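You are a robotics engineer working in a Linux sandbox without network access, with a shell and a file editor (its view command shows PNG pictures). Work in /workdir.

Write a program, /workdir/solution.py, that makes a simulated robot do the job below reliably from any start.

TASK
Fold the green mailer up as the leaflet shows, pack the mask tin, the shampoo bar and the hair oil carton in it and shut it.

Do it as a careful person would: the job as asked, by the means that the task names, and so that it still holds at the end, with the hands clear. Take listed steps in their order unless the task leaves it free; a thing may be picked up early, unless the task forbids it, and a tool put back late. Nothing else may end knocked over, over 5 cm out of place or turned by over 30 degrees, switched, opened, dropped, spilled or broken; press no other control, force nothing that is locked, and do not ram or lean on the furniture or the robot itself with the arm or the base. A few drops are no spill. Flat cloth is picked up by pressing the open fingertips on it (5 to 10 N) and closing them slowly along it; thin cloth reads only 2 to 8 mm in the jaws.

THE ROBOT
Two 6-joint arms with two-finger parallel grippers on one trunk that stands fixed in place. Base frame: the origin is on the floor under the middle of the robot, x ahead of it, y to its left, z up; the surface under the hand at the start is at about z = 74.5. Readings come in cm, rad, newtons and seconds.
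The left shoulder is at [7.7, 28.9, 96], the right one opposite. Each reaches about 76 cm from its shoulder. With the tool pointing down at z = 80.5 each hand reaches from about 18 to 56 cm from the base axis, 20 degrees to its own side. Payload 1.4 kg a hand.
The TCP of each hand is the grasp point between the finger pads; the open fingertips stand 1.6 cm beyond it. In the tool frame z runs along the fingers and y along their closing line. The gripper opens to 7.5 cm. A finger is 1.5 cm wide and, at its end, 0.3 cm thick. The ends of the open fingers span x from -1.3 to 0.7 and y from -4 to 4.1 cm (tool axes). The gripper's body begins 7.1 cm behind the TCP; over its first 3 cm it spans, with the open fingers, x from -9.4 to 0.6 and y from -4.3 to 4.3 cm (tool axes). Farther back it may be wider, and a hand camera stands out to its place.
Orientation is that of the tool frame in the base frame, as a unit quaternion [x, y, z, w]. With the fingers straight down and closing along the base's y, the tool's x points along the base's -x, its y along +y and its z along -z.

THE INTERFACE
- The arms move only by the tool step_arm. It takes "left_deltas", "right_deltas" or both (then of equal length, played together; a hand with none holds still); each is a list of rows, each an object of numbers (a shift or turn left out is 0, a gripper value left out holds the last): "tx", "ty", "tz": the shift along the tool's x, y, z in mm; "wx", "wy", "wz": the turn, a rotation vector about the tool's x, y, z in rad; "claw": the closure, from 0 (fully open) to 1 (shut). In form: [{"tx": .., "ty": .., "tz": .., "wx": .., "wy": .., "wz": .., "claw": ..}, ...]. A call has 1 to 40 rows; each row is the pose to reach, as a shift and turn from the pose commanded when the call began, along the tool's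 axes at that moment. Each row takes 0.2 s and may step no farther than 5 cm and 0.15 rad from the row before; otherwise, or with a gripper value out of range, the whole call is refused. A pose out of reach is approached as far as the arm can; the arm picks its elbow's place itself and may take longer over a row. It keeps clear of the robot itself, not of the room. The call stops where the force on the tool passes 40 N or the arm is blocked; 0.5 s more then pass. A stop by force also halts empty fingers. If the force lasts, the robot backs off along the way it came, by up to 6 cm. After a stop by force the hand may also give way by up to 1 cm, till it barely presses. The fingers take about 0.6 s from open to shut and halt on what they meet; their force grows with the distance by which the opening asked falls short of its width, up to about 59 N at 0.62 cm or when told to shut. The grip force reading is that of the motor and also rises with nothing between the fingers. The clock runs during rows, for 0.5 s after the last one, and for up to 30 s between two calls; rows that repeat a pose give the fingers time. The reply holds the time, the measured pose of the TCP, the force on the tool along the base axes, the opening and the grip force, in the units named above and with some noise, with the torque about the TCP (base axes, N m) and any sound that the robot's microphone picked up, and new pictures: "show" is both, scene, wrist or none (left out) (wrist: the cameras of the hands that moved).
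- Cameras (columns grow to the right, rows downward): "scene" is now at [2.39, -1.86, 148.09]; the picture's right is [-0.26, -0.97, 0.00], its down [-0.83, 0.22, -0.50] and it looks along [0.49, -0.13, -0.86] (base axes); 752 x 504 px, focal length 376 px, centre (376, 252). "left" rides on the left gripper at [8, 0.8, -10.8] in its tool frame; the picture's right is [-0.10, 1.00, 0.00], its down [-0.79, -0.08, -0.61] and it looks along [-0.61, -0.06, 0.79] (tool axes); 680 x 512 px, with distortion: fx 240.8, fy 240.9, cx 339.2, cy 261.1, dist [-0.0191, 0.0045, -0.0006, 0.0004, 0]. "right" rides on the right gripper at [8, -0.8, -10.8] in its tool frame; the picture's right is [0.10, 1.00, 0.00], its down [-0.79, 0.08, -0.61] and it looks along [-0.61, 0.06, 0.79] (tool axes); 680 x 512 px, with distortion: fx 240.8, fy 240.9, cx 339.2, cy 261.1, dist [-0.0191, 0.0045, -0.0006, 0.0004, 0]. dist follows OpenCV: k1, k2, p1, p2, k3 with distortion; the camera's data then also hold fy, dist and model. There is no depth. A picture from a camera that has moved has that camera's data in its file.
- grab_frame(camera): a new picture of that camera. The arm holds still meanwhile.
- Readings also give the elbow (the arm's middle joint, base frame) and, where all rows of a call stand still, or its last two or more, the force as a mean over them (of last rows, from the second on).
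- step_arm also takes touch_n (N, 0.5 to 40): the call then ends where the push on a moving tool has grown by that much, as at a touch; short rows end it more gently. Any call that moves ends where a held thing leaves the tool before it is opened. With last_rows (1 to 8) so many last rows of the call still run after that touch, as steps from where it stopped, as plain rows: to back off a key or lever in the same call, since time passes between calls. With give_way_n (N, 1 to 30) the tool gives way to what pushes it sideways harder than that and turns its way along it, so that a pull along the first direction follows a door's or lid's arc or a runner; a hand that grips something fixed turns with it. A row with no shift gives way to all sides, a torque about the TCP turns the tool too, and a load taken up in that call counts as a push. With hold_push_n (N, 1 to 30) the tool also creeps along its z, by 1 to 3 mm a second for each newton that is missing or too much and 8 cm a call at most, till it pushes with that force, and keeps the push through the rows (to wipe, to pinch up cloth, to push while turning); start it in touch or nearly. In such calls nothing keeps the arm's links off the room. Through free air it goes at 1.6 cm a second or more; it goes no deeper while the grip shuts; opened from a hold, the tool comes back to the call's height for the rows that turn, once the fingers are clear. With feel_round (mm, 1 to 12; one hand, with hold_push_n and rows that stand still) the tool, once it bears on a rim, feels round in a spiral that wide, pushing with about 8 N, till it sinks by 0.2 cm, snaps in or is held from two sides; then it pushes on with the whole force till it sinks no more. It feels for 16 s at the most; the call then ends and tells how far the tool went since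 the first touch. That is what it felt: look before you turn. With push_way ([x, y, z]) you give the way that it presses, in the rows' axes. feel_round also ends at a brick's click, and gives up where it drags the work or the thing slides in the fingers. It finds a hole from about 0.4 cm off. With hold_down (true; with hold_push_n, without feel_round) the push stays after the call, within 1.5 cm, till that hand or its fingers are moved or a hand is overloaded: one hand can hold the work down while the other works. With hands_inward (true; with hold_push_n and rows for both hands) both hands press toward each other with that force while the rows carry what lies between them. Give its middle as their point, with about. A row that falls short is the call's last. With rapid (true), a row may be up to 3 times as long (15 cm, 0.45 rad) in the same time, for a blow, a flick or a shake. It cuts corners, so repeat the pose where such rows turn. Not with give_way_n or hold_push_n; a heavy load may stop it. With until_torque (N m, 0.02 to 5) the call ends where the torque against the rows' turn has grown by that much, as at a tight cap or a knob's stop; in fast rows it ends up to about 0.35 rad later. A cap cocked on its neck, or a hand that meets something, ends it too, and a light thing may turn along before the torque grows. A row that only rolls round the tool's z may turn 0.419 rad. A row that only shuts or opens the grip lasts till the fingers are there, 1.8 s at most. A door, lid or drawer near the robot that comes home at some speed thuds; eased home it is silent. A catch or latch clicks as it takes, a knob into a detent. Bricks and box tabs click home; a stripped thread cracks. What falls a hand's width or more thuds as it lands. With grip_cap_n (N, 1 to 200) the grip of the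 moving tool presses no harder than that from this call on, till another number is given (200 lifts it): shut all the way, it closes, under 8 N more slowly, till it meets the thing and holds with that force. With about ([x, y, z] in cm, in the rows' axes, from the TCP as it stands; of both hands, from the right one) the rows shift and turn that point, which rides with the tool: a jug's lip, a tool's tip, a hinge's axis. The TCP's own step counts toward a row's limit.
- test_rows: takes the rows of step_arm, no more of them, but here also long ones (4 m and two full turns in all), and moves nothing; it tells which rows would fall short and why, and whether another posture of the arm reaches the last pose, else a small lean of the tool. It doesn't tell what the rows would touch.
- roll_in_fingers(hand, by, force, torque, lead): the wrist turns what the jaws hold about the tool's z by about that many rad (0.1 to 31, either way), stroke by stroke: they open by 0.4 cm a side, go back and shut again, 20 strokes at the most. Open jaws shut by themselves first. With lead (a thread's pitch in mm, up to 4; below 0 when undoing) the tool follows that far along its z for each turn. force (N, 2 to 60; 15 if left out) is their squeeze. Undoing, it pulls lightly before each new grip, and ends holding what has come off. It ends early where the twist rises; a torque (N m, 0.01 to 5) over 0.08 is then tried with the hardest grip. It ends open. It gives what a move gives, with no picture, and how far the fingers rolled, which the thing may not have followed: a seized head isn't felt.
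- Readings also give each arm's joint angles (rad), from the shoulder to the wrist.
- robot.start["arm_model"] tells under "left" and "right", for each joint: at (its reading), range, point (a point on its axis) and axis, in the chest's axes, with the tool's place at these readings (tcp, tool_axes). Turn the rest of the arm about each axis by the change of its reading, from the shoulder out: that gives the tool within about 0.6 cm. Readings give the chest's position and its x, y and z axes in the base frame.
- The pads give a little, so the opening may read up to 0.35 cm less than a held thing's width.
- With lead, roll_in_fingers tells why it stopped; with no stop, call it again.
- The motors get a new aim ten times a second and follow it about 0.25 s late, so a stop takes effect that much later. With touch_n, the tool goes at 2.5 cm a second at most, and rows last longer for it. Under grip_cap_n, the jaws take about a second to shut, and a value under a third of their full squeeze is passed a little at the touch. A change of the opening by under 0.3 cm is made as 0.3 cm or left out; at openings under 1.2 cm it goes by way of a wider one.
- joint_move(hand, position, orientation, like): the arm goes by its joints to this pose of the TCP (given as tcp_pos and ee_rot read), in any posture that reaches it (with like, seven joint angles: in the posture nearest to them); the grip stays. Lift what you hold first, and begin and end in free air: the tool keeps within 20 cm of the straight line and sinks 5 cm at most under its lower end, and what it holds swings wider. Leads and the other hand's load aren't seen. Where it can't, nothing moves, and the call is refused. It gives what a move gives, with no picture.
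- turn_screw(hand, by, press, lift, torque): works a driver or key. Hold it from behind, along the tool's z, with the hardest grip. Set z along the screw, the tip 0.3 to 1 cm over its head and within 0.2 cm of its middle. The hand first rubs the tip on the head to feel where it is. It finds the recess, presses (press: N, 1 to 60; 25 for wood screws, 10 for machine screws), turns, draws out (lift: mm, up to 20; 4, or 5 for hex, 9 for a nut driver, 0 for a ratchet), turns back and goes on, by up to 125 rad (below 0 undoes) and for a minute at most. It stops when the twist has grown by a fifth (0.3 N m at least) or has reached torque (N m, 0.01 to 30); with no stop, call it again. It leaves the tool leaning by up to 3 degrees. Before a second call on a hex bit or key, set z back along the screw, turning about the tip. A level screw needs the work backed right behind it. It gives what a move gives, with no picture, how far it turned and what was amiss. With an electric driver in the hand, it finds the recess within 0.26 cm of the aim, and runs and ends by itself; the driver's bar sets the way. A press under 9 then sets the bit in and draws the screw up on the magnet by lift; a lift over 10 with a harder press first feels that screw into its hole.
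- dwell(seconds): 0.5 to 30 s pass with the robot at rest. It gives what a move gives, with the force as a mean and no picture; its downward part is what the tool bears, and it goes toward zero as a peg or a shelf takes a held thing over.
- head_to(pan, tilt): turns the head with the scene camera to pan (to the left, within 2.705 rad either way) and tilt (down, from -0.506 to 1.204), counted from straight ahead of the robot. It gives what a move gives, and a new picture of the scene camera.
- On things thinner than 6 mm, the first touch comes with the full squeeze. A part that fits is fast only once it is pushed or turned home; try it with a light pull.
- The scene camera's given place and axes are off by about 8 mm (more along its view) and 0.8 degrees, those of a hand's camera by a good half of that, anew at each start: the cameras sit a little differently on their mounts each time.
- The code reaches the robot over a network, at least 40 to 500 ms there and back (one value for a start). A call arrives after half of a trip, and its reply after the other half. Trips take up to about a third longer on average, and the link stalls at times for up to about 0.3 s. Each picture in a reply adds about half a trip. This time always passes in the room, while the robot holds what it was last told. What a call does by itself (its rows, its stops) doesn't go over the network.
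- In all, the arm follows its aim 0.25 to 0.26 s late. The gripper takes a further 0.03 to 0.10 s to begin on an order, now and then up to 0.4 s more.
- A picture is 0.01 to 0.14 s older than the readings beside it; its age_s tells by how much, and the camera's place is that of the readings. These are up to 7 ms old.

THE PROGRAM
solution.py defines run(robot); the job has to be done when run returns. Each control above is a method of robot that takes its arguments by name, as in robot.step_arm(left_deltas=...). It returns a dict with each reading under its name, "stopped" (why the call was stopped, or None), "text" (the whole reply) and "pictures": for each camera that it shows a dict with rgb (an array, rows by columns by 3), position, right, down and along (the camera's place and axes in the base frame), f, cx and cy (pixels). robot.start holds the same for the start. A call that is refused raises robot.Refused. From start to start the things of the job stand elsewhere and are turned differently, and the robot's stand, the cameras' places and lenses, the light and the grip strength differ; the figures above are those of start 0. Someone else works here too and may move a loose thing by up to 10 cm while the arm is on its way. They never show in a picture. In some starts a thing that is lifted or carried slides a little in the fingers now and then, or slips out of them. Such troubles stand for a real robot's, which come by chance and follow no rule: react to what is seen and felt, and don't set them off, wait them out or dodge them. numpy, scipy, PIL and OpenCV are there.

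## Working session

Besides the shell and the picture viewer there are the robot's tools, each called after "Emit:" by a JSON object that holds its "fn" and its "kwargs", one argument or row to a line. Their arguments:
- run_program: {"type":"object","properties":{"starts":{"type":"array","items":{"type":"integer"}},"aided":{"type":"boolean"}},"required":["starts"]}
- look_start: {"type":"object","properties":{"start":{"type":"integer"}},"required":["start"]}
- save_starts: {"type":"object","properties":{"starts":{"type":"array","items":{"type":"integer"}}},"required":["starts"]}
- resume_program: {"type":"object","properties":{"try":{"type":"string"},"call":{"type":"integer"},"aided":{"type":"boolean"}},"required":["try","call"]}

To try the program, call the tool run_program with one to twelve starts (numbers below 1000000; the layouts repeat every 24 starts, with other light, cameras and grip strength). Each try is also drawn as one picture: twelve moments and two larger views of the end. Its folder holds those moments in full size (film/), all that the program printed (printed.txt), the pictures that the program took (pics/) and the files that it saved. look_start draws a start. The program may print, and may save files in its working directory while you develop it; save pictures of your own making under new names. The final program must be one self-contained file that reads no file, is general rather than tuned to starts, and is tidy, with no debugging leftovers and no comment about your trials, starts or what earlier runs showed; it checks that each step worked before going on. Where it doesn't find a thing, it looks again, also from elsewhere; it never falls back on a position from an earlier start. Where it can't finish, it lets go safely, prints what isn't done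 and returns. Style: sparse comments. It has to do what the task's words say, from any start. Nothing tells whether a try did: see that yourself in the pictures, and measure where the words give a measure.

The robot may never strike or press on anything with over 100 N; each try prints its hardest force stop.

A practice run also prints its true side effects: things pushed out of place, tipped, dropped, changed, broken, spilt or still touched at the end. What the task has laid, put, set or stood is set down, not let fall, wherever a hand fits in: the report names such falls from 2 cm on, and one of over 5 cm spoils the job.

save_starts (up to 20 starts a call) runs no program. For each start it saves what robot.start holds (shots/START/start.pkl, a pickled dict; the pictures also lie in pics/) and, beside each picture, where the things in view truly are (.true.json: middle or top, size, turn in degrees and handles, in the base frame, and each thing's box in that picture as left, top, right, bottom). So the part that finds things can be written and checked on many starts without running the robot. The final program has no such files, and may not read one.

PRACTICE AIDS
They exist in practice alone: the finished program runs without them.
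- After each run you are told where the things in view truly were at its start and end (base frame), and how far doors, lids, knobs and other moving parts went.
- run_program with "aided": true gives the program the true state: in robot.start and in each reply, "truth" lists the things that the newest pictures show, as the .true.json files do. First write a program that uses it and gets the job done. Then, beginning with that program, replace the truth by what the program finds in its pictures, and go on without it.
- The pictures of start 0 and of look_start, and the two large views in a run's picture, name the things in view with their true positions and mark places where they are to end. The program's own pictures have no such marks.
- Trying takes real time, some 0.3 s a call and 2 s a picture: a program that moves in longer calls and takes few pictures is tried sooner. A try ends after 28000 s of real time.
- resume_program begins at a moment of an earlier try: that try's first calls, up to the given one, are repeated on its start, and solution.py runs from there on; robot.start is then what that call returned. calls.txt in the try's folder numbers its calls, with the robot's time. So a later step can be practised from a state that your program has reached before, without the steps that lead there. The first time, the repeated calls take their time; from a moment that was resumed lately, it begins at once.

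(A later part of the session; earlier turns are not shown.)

```bash
cd /workdir && ls && wc -l dev/*.py
```

```text
bak
dev
dry
lg
mk.sh
pics
runs
shots
solution.py
start0
tmp
   214 dev/a_base.py
    91 dev/b_mailer.py
   175 dev/b_view.py
   183 dev/b_watch.py
   308 dev/c_arms.py
   110 dev/d_calib.py
     4 dev/e1.py
     8 dev/e2.py
    94 dev/e_arrange.py
   331 dev/f_fold.py
   259 dev/g_items.py
    82 dev/h_lid.py
   134 dev/j_job.py
    17 dev/lib.py
    15 dev/mont.py
     9 dev/off.py
    17 dev/recs.py
     6 dev/sub.py
   152 dev/x_dev.py
  2209 total
```

```bash
cd /workdir && cat dev/j_job.py && cat dev/x_dev.py
```

```text
# ---------------------------------------------------------------- the job

EAR_SET = 76


class Job:
    """The steps in the leaflet's order, each tried until the cameras show that it has worked."""

    def __init__(self, robot):
        self.rig, self.box = Rig(robot), None
        self.things = self.rig.things = new_things()

    def get_ready(self):
        rig = self.rig
        rig.move(4, **{hand: aside(hand) for hand in HANDS})
        for pan, tilt in (0, 1.05), (0, 1.05), (0, 0.95), (0.25, 1), (-0.25, 1):
            rig.note(rig.robot.head_to(pan=pan, tilt=tilt))
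            M = calibrate(rig)
            if M is not None:
                self.box, rig.table = Mailer(M), Table(rig.look('scene'), M)
                return
        raise Trouble('the flat mailer is not to be seen')

    def find_things(self, things):
        """Looks for the things from where the hands are, and then from elsewhere."""
        rig, table, views = self.rig, self.rig.table, []
        low, high = np.array([table.front, table.right]) + 4, np.array([table.back + 6, min(table.left, 60)]) - 4
        for station in (None, overhead, aside, lookout):
            if station:
                rig.park(self.box, station=station)
            views += [rig.look(camera) for camera in ('scene',) + HANDS]
            found = [(thing, locate(thing, views, (low + high) / 2, (high - low) / 2)) for thing in things]
            for thing, T in found:
                thing.T = thing.T if T is None else T
                thing.T = shifted(T, 0.3 * EZ) if T is not None and in_mailer(self.box, thing) else thing.T
            things = [thing for thing, T in found if T is None]
            if not things:
                return
        raise Trouble(f'the {things[0].name} is not to be seen')

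    def let_go(self):
        """Takes the load off both hands, opens them a little and draws them back."""
        rig, rig.load = self.rig, None
        busy = [arm for arm in rig.arm.values() if not near(arm.aim.T, lookout(arm.hand).T, 1, 5)]
        for arm in busy:
            with suppress(Trouble):
                rig.go(arm.hand, Aim(arm.at(), min(7.5, arm.width() + 1.5)), grip=200)
        for arm in busy:
            T, other = arm.aim.T, rig.arm[OTHER[arm.hand]].parts()
            for way in (-8 * T[:3, 2], -4 * T[:3, 2] + 4 * EZ, 6 * EZ, 4 * SIDE[arm.hand] * EY):
                aim = Aim(shifted(T, way))
                parts = capsules(arm.hand, aim.T, arm.aim.width)
                if arm.room(aim) > 0.02 and rig.wall_gap(parts) > 0 and arm_gap(parts, other) > min(2, arm_gap(arm.parts(), other)):
                    with suppress(Trouble):
                        rig.go(arm.hand, aim, step=1.2)
                    break

    def look(self):
        """Parks the hands and finds the mailer, from elsewhere if need be."""
        for station in (lookout, overhead, aside):
            self.rig.park(self.box, station=station)
            try:
                self.box = observe(self.rig, self.box)
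                return
            except Moved as trouble:
                log('LOST', trouble)
        raise Trouble('the mailer is not to be seen')

    def until(self, what, done, step, *args, tries=3, place=None, check=None):
        """Repeats a step, with the hands clear and a fresh look after each try, until it is done."""
        for _ in range(tries):
            if done():
                return
            if place is not None and not near(self.box.M, place, 2.2, 5):
                self.bring(place)
            log('==', what, self.rig.reply['t'])
            failed = False
            try:
                self.box = step(self.rig, self.box, *args) or self.box
            except Trouble as trouble:
                log('TROUBLE', trouble)
                failed = True
                self.let_go()
                self.box = sighting(self.rig).fit(self.box)
            self.look()
            if check:
                check(failed)
            checkpoint(self, what)
        if not done():
            raise Trouble(f'could not {what}')

    def bring(self, place):
        self.until('bring the mailer to its place', lambda: near(self.box.M, place, 1.6, 3.5), move_mailer, place, tries=9)

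    def folded(self, least, *names):
        return lambda: all(self.box.angle[name] > least for name in names)

    def clear_table(self):
        areas = swept_areas(self.box.M, self.rig.table)
        for thing in sorted(self.things, key=lambda thing: -abs(thing.T[1, 3])):
            self.until(f'set the {thing.name} aside', lambda: distance_from(areas, apply(thing.T, thing.outline())).min() > 1,
                       set_aside, thing, areas, tries=6, check=lambda failed: failed and self.find_things([thing]))

    def fold_tray(self):
        until, folded, (across, facing) = self.until, self.folded, work_places(self.rig.table)
        until('lift the front wall', lambda: folded(28, 'front')() or folded(25, 'back')(), lift_front_wall, tries=10, place=across)
        until('fold the back wall up', lambda: folded(62, 'back')() or folded(50, 'front', 'back')(), fold_back_wall, place=across)
        until('fold the front wall up', folded(50, 'front'), stand_front_wall)
        for s in (-1, 1):
            until('fold the ears in', folded(EAR_SET, ('back ear', s), ('front ear', s)), fold_ears, s, place=facing)
        for s in (-1, 1):
            until('roll a side wall in', lambda: self.box.locked(s), fold_side, s, place=facing)

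    def pack(self):
        def in_place(thing):
            x, y, _ = apply(inv(self.box.M @ thing.slot), thing.T[:3, 3])
            return abs(x) < 2.6 and abs(y) < 1.6

        def check(failed):
            view = self.rig.look('scene')
            lost = [other for other in self.things if (in_mailer(self.box, other) and not seen_inside(other, view)) or (failed and other is thing)]
            if lost:
                self.find_things(lost)
        for thing in self.things:
            self.until(f'pack the {thing.name}', lambda: in_place(thing), pack, thing, tries=6, place=work_places(self.rig.table)[1], check=check)

    def shut(self):
        until, folded, facing = self.until, self.folded, work_places(self.rig.table)[1]
        for s in (1, -1):
            until('fold a wing of the lid in', folded(87, ('wing', s)), fold_wing, s, place=facing)
        until('fold the tuck flap in', folded(45, 'tuck'), fold_tuck, place=facing)
        until('shut the lid', folded(86, 'lid'), close_lid, place=facing)


import pickle, time, os
np.set_printoptions(precision=2, suppress=True, linewidth=200)
LOG = open('log.txt', 'w')
def log(*a):
    print(*a, file=LOG, flush=True)

DEV = dict(G=np.eye(4), n=0, calls=0, rec=True, seen=None)
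_note = Rig.note
def noting(self, reply):
    _note(self, reply)
    for k, v in reply.items():
        if not re.match(r'(left|right)_|(left|right) joints|chest|head pan|t$|text|stopped|pictures|truth|arm_model|taken|stops so far', k): log('EXTRA', reply['t'], k, v)
Rig.note = noting

class Spy:
    """Counts calls and gathers the truth."""
    def __init__(self, robot):
        self.robot, self.start, self.truth = robot, robot.start, {}
    def __getattr__(self, name):
        def call(**k):
            r = getattr(self.robot, name)(**k)
            DEV['calls'] += 1
            if name == 'grab_frame': self.truth.update({t['name']: t for t in r.get('truth') or []})
            return r
        return call

def report(A, hand, tag='', M=np.eye(4)):
    arm = A.arm[hand]
    D, C = inv(M) @ arm.at(), inv(M) @ arm.aim.T
    p = apply(C, arm.aim.point)
    log('  ', tag, hand[0], 'err', (apply(D, arm.aim.point) - p).round(1), 'F', (arm.exerts() @ M[:3, :3]).round(0), 'w', arm.width(), A.reply['stopped'] or '')

def short(n):
    return ''.join(w[0] for w in n.split()[2:]).upper() if n != 'green mailer lid' else 'lid'

NAMES = dict(FW='front', BW='back', lid='lid', TF='tuck')
for c, s in (('L', -1), ('R', 1)):
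    NAMES.update({c + 'OW': ('outer', s), c + 'WT': ('top', s), c + 'IW': ('inner', s), c + 'FE': ('front ear', s), c + 'BE': ('back ear', s), c + 'LW': ('wing', s)})

def truth(A, tag='', cam='scene'):
    pass

def peek(A, s):
    A.robot.truth = {}
    A.look('scene'); A.look(end_hand(-s))
    log('      peek', {short(n): t['now'] for n, t in A.robot.truth.items() if 'now' in t and ('top' in n or 'inner' in n or 'front wall' in n)})

def truth_box(T, box):
    m = T.get('green mailer')
    M = DEV['G'] @ lying(*m['centre'][:2], m['yaw']) if m else box.M
    return Mailer(M, {**box.angle, **{NAMES[short(t['name'])]: t['now'] for t in T.values() if 'now' in t}})

def record(A, tag, cams, box, views=None, **more):
    if views is None:
        A.robot.truth = {}
        views = {c: A.look(c) for c in cams}
    DEV['n'] += 1
    if DEV['rec']:
        pickle.dump(dict(views={c: dict(T=v.T, f=v.f, c=v.c, dist=v.dist, png=cv2.imencode('.png', v.rgb)[1]) for c, v in views.items()}, truth=A.robot.truth, G=DEV['G'],
                     arms={h: (a.at(), a.width()) for h, a in A.arm.items()}, tag=tag, prior=(box.M, box.angle), things=[t.T for t in A.things], **more), open(f"rec_{DEV['n']:03d}.pkl", 'wb'))
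    return views, A.robot.truth

SHORT = {v: k for k, v in NAMES.items()}
_sighting = sighting
def sighting(A, cameras=('scene',) + HANDS):
    A.robot.truth = {}
    seen = _sighting(A, cameras)
    fit = seen.fit
    def fitting(prior):
        box = fit(prior)
        _, T = record(A, 'observe', cameras, prior, dict(zip(cameras, seen.views)))
        true, old = truth_box(T, box), DEV['seen'] or {}
        news = {n: a for n, a in box.angle.items() if abs(a - old.get(n, 0)) > 2.5 or abs(a - true.angle[n]) > 4}
        DEV['seen'] = {**old, **news}
        log(f"      obs{DEV['n']} q{seen.share(box):.2f}", box.M[:2, 3].round(1), round(heading(box.M)), *[f'POSE ERR {gap(true.M, box.M)[0]:.1f}'] * (not near(true.M, box.M, 0.4, 1.5)),
            *[f"{SHORT[n]}={a:.0f}" + f"/{true.angle[n]:.0f}" * int(abs(a - true.angle[n]) > 2.5) for n, a in news.items()])
        return box
    seen.fit = fitting
    return seen

def close_look(A, hand, thing):
    views, T = record(A, 'thing', (hand,), Mailer(np.eye(4)), name=thing.name)
    return views[hand]

def held(A, hand, thing, G):
    if not AIDED: return
    _, T = record(A, 'held', (hand,), Mailer(np.eye(4)), name=thing.name, grip=G)
    t = T.get(thing.name)
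    if t: log('      held off', (apply(inv(A.arm[hand].at() @ inv(G)), apply(DEV['G'], t['centre'])) - thing.size[2] / 2 * EZ).round(1), 'tilt', t['tilt'])

def checkpoint(job, what):
    A = job.rig
    state = dict(arms={h: dict(x=a.cal.x, frame=a.cal.frame, sent=a.sent, slack=a.slack, trim=a.trim, aim=vars(a.aim)) for h, a in A.arm.items()}, seat=A.scene_seat,
                 table=vars(A.table), things=[t.T for t in job.things], box=(job.box.M, job.box.angle), dev=DEV)
    pickle.dump(state, open(f"cp_{DEV['calls']}.pkl", 'wb'))
    T = A.robot.truth
    if what.startswith(('set', 'pack', 'ready')):
        log('      things', *[f"{th.name.split()[-1]} {th.T[:2, 3].round(1)} e{(th.T[:2, 3] - apply(DEV['G'], T[th.name]['centre'])[:2]).round(1)}" for th in job.things if th.name in T])
    log('   cp', DEV['calls'])

def restore(job, path):
    d, A = pickle.load(open('/workdir/runs/' + path + '.pkl', 'rb')), job.rig
    for h, a in A.arm.items():
        s = d['arms'][h]
        a.cal.x, a.cal.frame, a.sent, a.slack, a.trim, a.aim = s['x'], s['frame'], s['sent'], s['slack'], s['trim'], Aim(**s['aim'])
    A.scene_seat, A.table, job.box = d['seat'], Table.__new__(Table), Mailer(*d['box'])
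    vars(A.table).update(d['table'])
    for th, T in zip(job.things, d['things']): th.T = T
    DEV.update(d['dev']); DEV['seen'] = None

def begin(job):
    job.get_ready()
    t = job.rig.table
    log('table', t.front, t.back, t.right, t.left)
    m = job.rig.robot.truth.get('green mailer')
    if m: DEV['G'] = job.box.M @ inv(lying(*m['centre'][:2], m['yaw']))
    job.find_things(job.things)
    checkpoint(job, 'ready')

def gaps(A, hand, aim, box, skip=()):
    w = aim.width if aim.width is not None else A.arm[hand].aim.width
    parts = capsules(hand, aim.T, w)
    g = {n: point_gaps(aim.T, w, parts, box.cloud([n])).min() for n in PANELS if n not in skip}
    o = A.arm[OTHER[hand]]
    near = ' '.join(f"{n if isinstance(n, str) else n[0] + '+-'[n[1] < 0]}={v:.1f}" for n, v in sorted(g.items(), key=lambda e: e[1])[:3])
    return f'room {A.arm[hand].room(aim):.2f} slab {slab_gap(parts):.1f} low {lowest(parts) - TABLE:.1f} arm {arm_gap(parts, capsules(o.hand, o.aim.T, o.aim.width)):.1f} | {near}'

AIDED = True
def guarded(robot, *steps):
    global AIDED
    AIDED = 'truth' in robot.start
    job = Job(Spy(robot)); DEV_ROBOT.append(job.rig.robot)
    try:
        for step in steps: step(job)
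        log('FINISHED', job.rig.reply['t'])
    except Exception:
        import traceback
        log('FAILED', job.rig.reply['t'], traceback.format_exc(limit=-3))

_locate = locate
def locate(thing, views, centre, reach, z=TABLE):
    T = _locate(thing, views, centre, reach, z)
    t = DEV_ROBOT[0].truth.get(thing.name) if AIDED and DEV_ROBOT else None
    if t:
        c = apply(DEV['G'], t['centre'])
        true = pose((*c[:2], z), DEV['G'][:3, :3] @ rot(EZ, t['yaw']))
        if (T is None and len(views) == 1) or (T is not None and gap(T, true)[0] > 1.5):
            log('VISION FAIL', thing.name, 'rec', DEV['n'], len(views), None if T is None else T[:2, 3], c)
    return T
DEV_ROBOT = []
```

```bash
cd /workdir && cat dev/a_base.py dev/b_mailer.py
```

```text
import re
from contextlib import suppress
from functools import cached_property
from itertools import product

import numpy as np
import cv2
from scipy.ndimage import gaussian_filter1d, map_coordinates
from scipy.spatial import cKDTree
from scipy.spatial.transform import Rotation as Rot

# Lengths are in cm and angles in degrees, except for joint angles (rad).
HANDS = ('left', 'right')
SIDE = {'left': 1, 'right': -1}
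OTHER = {'left': 'right', 'right': 'left'}
EX, EY, EZ = np.eye(3)
DOWN = np.diag([-1.0, 1.0, -1.0])
TABLE = 74.5
TIP = 1.65


class Trouble(Exception):
    """A step cannot go on."""


class Moved(Trouble):
    """What a hand was about to touch is no longer where it was seen."""


def unit(v):
    return np.asarray(v, float) / np.linalg.norm(v)


def sind(deg):
    return np.sin(np.radians(deg))


def cosd(deg):
    return np.cos(np.radians(deg))


def rot(axis, deg):
    return cv2.Rodrigues(unit(axis) * np.radians(deg))[0]


def rotvec(R):
    return Rot.from_matrix(R).as_rotvec()


def pose(p, R=None):
    T = np.eye(4)
    T[:3, 3] = p
    if R is not None:
        T[:3, :3] = R
    return T


def small(x):
    return pose(x[:3], cv2.Rodrigues(np.radians(np.asarray(x[3:6], float)))[0])


def inv(T):
    return pose(-T[:3, :3].T @ T[:3, 3], T[:3, :3].T)


def apply(T, pts):
    return np.asarray(pts, float) @ T[:3, :3].T + T[:3, 3]


def gap(A, B):
    return np.linalg.norm(A[:3, 3] - B[:3, 3]), np.degrees(np.linalg.norm(rotvec(A[:3, :3].T @ B[:3, :3])))


def near(A, B, distance, angle):
    return gap(A, B)[0] < distance and gap(A, B)[1] < angle


def blend(A, B, s):
    w = rotvec(A[:3, :3].T @ B[:3, :3])
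    return pose(A[:3, 3] + s * (B[:3, 3] - A[:3, 3]), A[:3, :3] @ cv2.Rodrigues(s * w)[0])


def shifted(T, d):
    return pose(T[:3, 3] + d, T[:3, :3])


def heading(T):
    return np.degrees(np.arctan2(T[1, 0], T[0, 0]))


def wrap(deg):
    return (deg + 180) % 360 - 180


# ---------------------------------------------------------------- kinematics

LIMITS = np.array([[-2.58, 3.01], [-1.53, 2.05], [0.035, 3.05], [-1.535, 1.535], [0.035, 3.1], [-2.059, 2.059]])
STIFFNESS = np.array([80, 80, 80, 10, 10, 10.0])
FRICTION = np.radians([0.16, 0.37, 0.24, 0.29, 0.32, 0.21])
UPPER, FORE, FORE_BEND = 26.4, np.hypot(24.5, 6.0), np.arctan2(6.0, 24.5)


def joints(hand, T):
    """Joint angles for a tool pose, and the room to the nearest limit (rad; below 0 it is out of reach)."""
    s = SIDE[hand]
    w = apply(T, [-4.4, 0, -16.63]) - [6, 30 * s, 96]
    a = np.arctan2(w[1], w[0])
    R = rot(EZ, -np.degrees(a)) @ T[:3, :3]
    z = R[:, 2]
    yaw, pitch = np.arcsin(np.clip(z[1], -1, 1)), np.arctan2(-z[2], z[0])
    r, h = np.hypot(w[0], w[1]) - 2 - 7.4 * np.cos(pitch), w[2] + 7.4 * np.sin(pitch)
    d = np.hypot(r, h)
    bend = np.arccos(np.clip((d * d - UPPER ** 2 - FORE ** 2) / (2 * UPPER * FORE), -1, 1))
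    q2 = np.arctan2(r, h) - np.arctan2(FORE * np.sin(bend), UPPER + FORE * np.cos(bend))
    q3 = bend + FORE_BEND
    y = (rot(EY, np.degrees(pitch)) @ rot(EZ, np.degrees(yaw))).T @ R[:, 1]
    q = np.array([-s * a, q2, q3, pitch - q2 - q3 + np.pi / 2, np.pi / 2 + s * yaw, -s * np.arctan2(y[2], y[1])])
    return q, min((q - LIMITS[:, 0]).min(), (LIMITS[:, 1] - q).min(), (UPPER + FORE - 0.5 - d) / 10)


def chain(hand, q):
    """The tool's pose for joint angles (or a stack of them), with a point on each joint and its axis."""
    s = SIDE[hand]
    spots = np.array([[6, 0, 96], [8, 0, 96], [8, 0, 122.4], [32.5, 0, 128.4], [39.9, 0, 128.4], [39.9, 0, 128.4]]) + [0, 30 * s, 0]
    T, points, axes = np.tile(np.eye(4), q.shape[:-1] + (1, 1)), [], []
    for p, a, angle in zip(spots, (-s * EZ, EY, EY, EY, s * EZ, -s * EX), (q - np.array([0, 0, 1, 0, 1, 0]) * np.pi / 2).T):
        points.append(T[..., :3, :3] @ p + T[..., :3, 3])
        axes.append(T[..., :3, :3] @ a)
        K = np.array([[0, -a[2], a[1], 0], [a[2], 0, -a[0], 0], [-a[1], a[0], 0, 0], [0, 0, 0, 0]])
        K[:3, 3] = -K[:3, :3] @ p
        T = T @ (np.eye(4) + np.multiply.outer(np.sin(angle), K) + np.multiply.outer(1 - np.cos(angle), K @ K))
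    return T @ pose([56.53, 30 * s, 124], np.column_stack([-EZ, EY, EX])), np.array(points), np.array(axes)


def weight_torques(hand, q):
    T, p, axes = chain(hand, q)
    centres = np.array([p[0], (p[1] + p[2]) / 2, (p[2] + p[3]) / 2, (p[3] + p[4]) / 2, p[4], apply(T, [-3.5, 0, -10])])
    kg = np.array([0, 1.4, 1.0, 0.45, 0.4, 0.7])
    return np.array([np.cross(kg[i:] @ (centres[i:] - p[i]), -0.0981 * EZ) @ axes[i] for i in range(6)])


def capsules(hand, T, width):
    _, p, axes = chain(hand, joints(hand, T)[0])
    up, w, camera = axes[4] * SIDE[hand], width / 2, [8, 0.8 * SIDE[hand], -10.8]
    in_tool = [([-4.4, 0, -10], [-4.4, 0, -17], 3.3), (camera, camera, 2.2), (camera, [-2, 0, -12.3], 0.8),
               ([-8, -3, -8], [-8, 3, -8], 1.6), ([-0.8, -3, -8], [-0.8, 3, -8], 1.6)]
    for s in (1, -1):
        in_tool += [([-8, 3 * s, -8], [-0.8, 3 * s, -8], 1.6), ([-8, s * (w + 1.4), -5.8], [-0.8, s * (w + 1.4), -5], 1.5),
                    ([0, s * w, 1.2], [-0.5, s * (w + 1.2), -4], 0.7), ([-0.3, s * w, 1], [-5, s * (w + 1.2), -4], 0.7)]
    parts = [(*apply(T, [a, b]), r) for a, b, r in in_tool]
    parts += [(p[4], p[4] + 7 * up, 3.8), (p[3] - 1.5 * axes[3], p[3] + 1.5 * axes[3], 4), (p[2], p[3], 4)]
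    return [np.array(column) for column in zip(*parts)]


def arm_gap(one, two):
    """The least distance between two sets of capsules."""
    a, u, b, v = one[0][:, None], (one[1] - one[0])[:, None], two[0][None], (two[1] - two[0])[None]
    uu, vv, uv = (u * u).sum(-1) + 1e-9, (v * v).sum(-1) + 1e-9, (u * v).sum(-1)
    ur, vr = (u * (a - b)).sum(-1), (v * (a - b)).sum(-1)
    s = np.clip((uv * vr - ur * vv) / (uu * vv - uv * uv + 1e-9), 0, 1)
    t = np.clip((uv * s + vr) / vv, 0, 1)
    s = np.clip((uv * t - ur) / uu, 0, 1)
    return (np.linalg.norm(a - b + u * s[..., None] - v * t[..., None], axis=-1) - one[2][:, None] - two[2][None]).min()


def gripper_gaps(T, width, points):
    """The distance of each point from a gripper's wedge-shaped fingers and its body."""
    x, y, z = apply(inv(T), points).T
    side = np.abs(y) - width / 2
    ramp = z - np.interp(x, [-9.4, -8, -6, -4, -2, -0.55], [-5.1, -4.8, -3.7, -2, 0, TIP])
    flare = side - np.interp(z, [-4, -2, 0, TIP], [2.7, 1.5, 0.6, 0.2])
    fingers = np.max([z - TIP, -7.1 - z, x - 0.55, -9.4 - x, 0.7 * ramp, -side, 0.9 * flare], axis=0)
    return np.minimum(fingers, np.max([z + 7.1, -10.1 - z, x - 0.6, -9.4 - x, np.abs(y) - 4.3], axis=0))


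def point_gaps(T, width, parts, points):
    a, b, r = (column[[0, 1, 2, -3, -2, -1]] for column in parts)
    u, d = b - a, points[:, None] - a
    s = np.clip((d * u).sum(-1) / ((u * u).sum(-1) + 1e-9), 0, 1)
    return np.minimum(gripper_gaps(T, width, points), (np.linalg.norm(d - s[..., None] * u, axis=-1) - r).min(1))


def slab_gap(parts):
    """The least distance of the capsules from the robot's own top plate."""
    P = np.linspace(parts[0], parts[1], 5)
    return (np.hypot(np.maximum(P[..., 0] - 14.5, 0), np.maximum(P[..., 2] - 89.3, 0)) - parts[2]).min()


def lowest(parts):
    return (np.minimum(parts[0][:, 2], parts[1][:, 2]) - parts[2]).min()


def read_pose(reply, hand):
    return pose(reply[hand + '_tcp_pos'], Rot.from_quat(reply[hand + '_ee_rot']).as_matrix())


class Calibration:
    """What lies between readings and truth: joint offsets, sag under load, and the seats of camera and shoulder."""
    PRIOR = np.r_[np.zeros(6), 0, 0.03, 0.06, 0.4, 0.4, 0.1, np.zeros(12)]
    SPREAD = np.r_[1, 1, 1, 3, 3, 3, 0.01, 0.04, 0.05, 0.15, 0.15, 0.05, [0.35] * 3, [0.3] * 3, 0.15, 0.15, 0.15, 0.7, 0.7, 0.01]

    def __init__(self, hand):
        self.hand, self.x, self.frame = hand, self.PRIOR.copy(), np.eye(4)

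    def slip(self, torques, slack):
        play = 0.1 * np.tanh(torques / 0.05 - 1.5 * slack / FRICTION)
        return np.radians(self.x[:6] + self.x[6:12] * torques + play)

    def seat(self):
        return small(self.x[12:18])

    def stand(self):
        shoulder = pose([6, 30 * SIDE[self.hand], 96])
        return self.frame @ shoulder @ small(self.x[18:]) @ inv(shoulder)


# ---------------------------------------------------------------- the mailer
# Its frame: origin in the middle of the base panel's board, x to its right end, y to the lid, z up.

HALF_BOARD = 0.15


def lying(x, y, yaw, z=0.0):
    return pose([x, y, TABLE + HALF_BOARD + z], rot(EZ, yaw))


def both_halves(half):
    return half + [(-x, y) for x, y in half[::-1]]


def panel_table():
    """For each panel of the flat blank: its parent, a point on its crease, the way out from that, and its outline."""
    table = {
        'base': (None, (0, 0), EX, both_halves([(9.82, -5.65), (9.82, 5.65)])),
        'front': ('base', (0, -5.65), -EY, both_halves([(0.01, -11.05), (0.9, -11.95), (9.5, -11.95), (9.5, -5.65)])),
        'back': ('base', (0, 5.65), EY, both_halves([(9.5, 5.65), (9.5, 11.96)])),
        'lid': ('back', (0, 11.96), EY, both_halves([(8.7, 11.96), (8.7, 22.9)])),
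        'tuck': ('lid', (0, 22.9), EY, both_halves([(8.28, 22.9), (8.28, 26.47), (8.11, 27.33), (7.62, 28.06), (6.89, 28.55), (6.03, 28.72)]))}
    ear = [(9.5, 6.0), (14.77, 6.0), (14.77, 10.2), (12.14, 11.68), (9.5, 11.68)]
    for s in (1, -1):
        for name, parent, outline in (
                ('front ear', 'front', [(x, -y) for x, y in ear[::-1]]), ('back ear', 'back', ear),
                ('outer', 'base', [(9.82, -5.82), (16.13, -5.82), (16.13, 5.82), (9.82, 5.82)]),
                ('top', ('outer', s), [(16.13, -5.6), (16.82, -5.4), (16.82, 5.4), (16.13, 5.6)]),
                ('inner', ('top', s), [(16.82, -5.39), (23, -5.1), (23, 5.1), (16.82, 5.39)]),
                ('wing', 'lid', [(8.7, 12.1), (10, 12.55), (11, 13.11), (12, 13.99), (13, 15.18), (14.14, 16.91), (14.14, 20.46), (8.7, 22.39)])):
            table[name, s] = parent, (s * outline[0][0], 0), s * EX, [(s * x, y) for x, y in outline[::s]]
    return {name: (parent, np.r_[spot, 0], out, np.c_[outline, np.zeros(len(outline))]) for name, (parent, spot, out, outline) in table.items()}


def along_outline(outline, spacing):
    """Points along a closed outline, and the way that it runs at each."""
    points, ways = [], []
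    for a, b in zip(outline, np.roll(outline, -1, axis=0)):
        n = int(np.ceil(np.linalg.norm(b - a) / spacing))
        points += list(a + (np.arange(n)[:, None] + 0.5) / n * (b - a))
        ways += [unit(b - a)] * n
    return np.array(points), np.array(ways)


def covering(outline):
    grid = np.mgrid[-23:23:1.2, -12:29:1.2].reshape(2, -1).T
    inside = [cv2.pointPolygonTest(outline[:, :2].astype(np.float32), p, False) > 0 for p in grid.tolist()]
    return np.r_[outline, along_outline(outline, 0.6)[0], np.c_[grid, np.zeros(len(grid))][inside]]


PANELS = panel_table()
COVER = {name: covering(panel[3]) for name, panel in PANELS.items()}


class Mailer:
    """The mailer's pose M and the angle by which each panel is folded against its parent."""

    def __init__(self, M, angle=()):
        self.M, self.angle = M, {**dict.fromkeys(PANELS, 0.0), **dict(angle)}

    def folded(self, changes):
        return Mailer(self.M, {**self.angle, **changes})

    def locked(self, s):
        return all(self.angle[name, s] > 75 for name in ('outer', 'top', 'inner'))

    def play(self, name):
        """By how much a crease's angle is likely to differ from what is expected."""
        if isinstance(name, tuple) and name[0] != 'wing' and self.locked(name[1]):
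            return 0.5
        return 0.7 if abs(self.angle[name]) < 4 else 8

    def frames(self):
        """What takes each panel from the flat blank to where it is, in the mailer's frame."""
        out = {None: np.eye(4)}
        for name, (parent, spot, way, _) in PANELS.items():
            R = rot((way[1], -way[0], 0), self.angle[name])
            out[name] = out[parent] @ pose(spot - R @ spot, R)
        return out

    def point(self, name, x, y, z=0.0):
        return apply(self.frames()[name], (x, y, z))

    def normal(self, name):
        return self.frames()[name][:3, 2]

    def cloud(self, names=PANELS):
        frames = self.frames()
        return np.vstack([apply(self.M @ frames[name], COVER[name]) for name in names])
```

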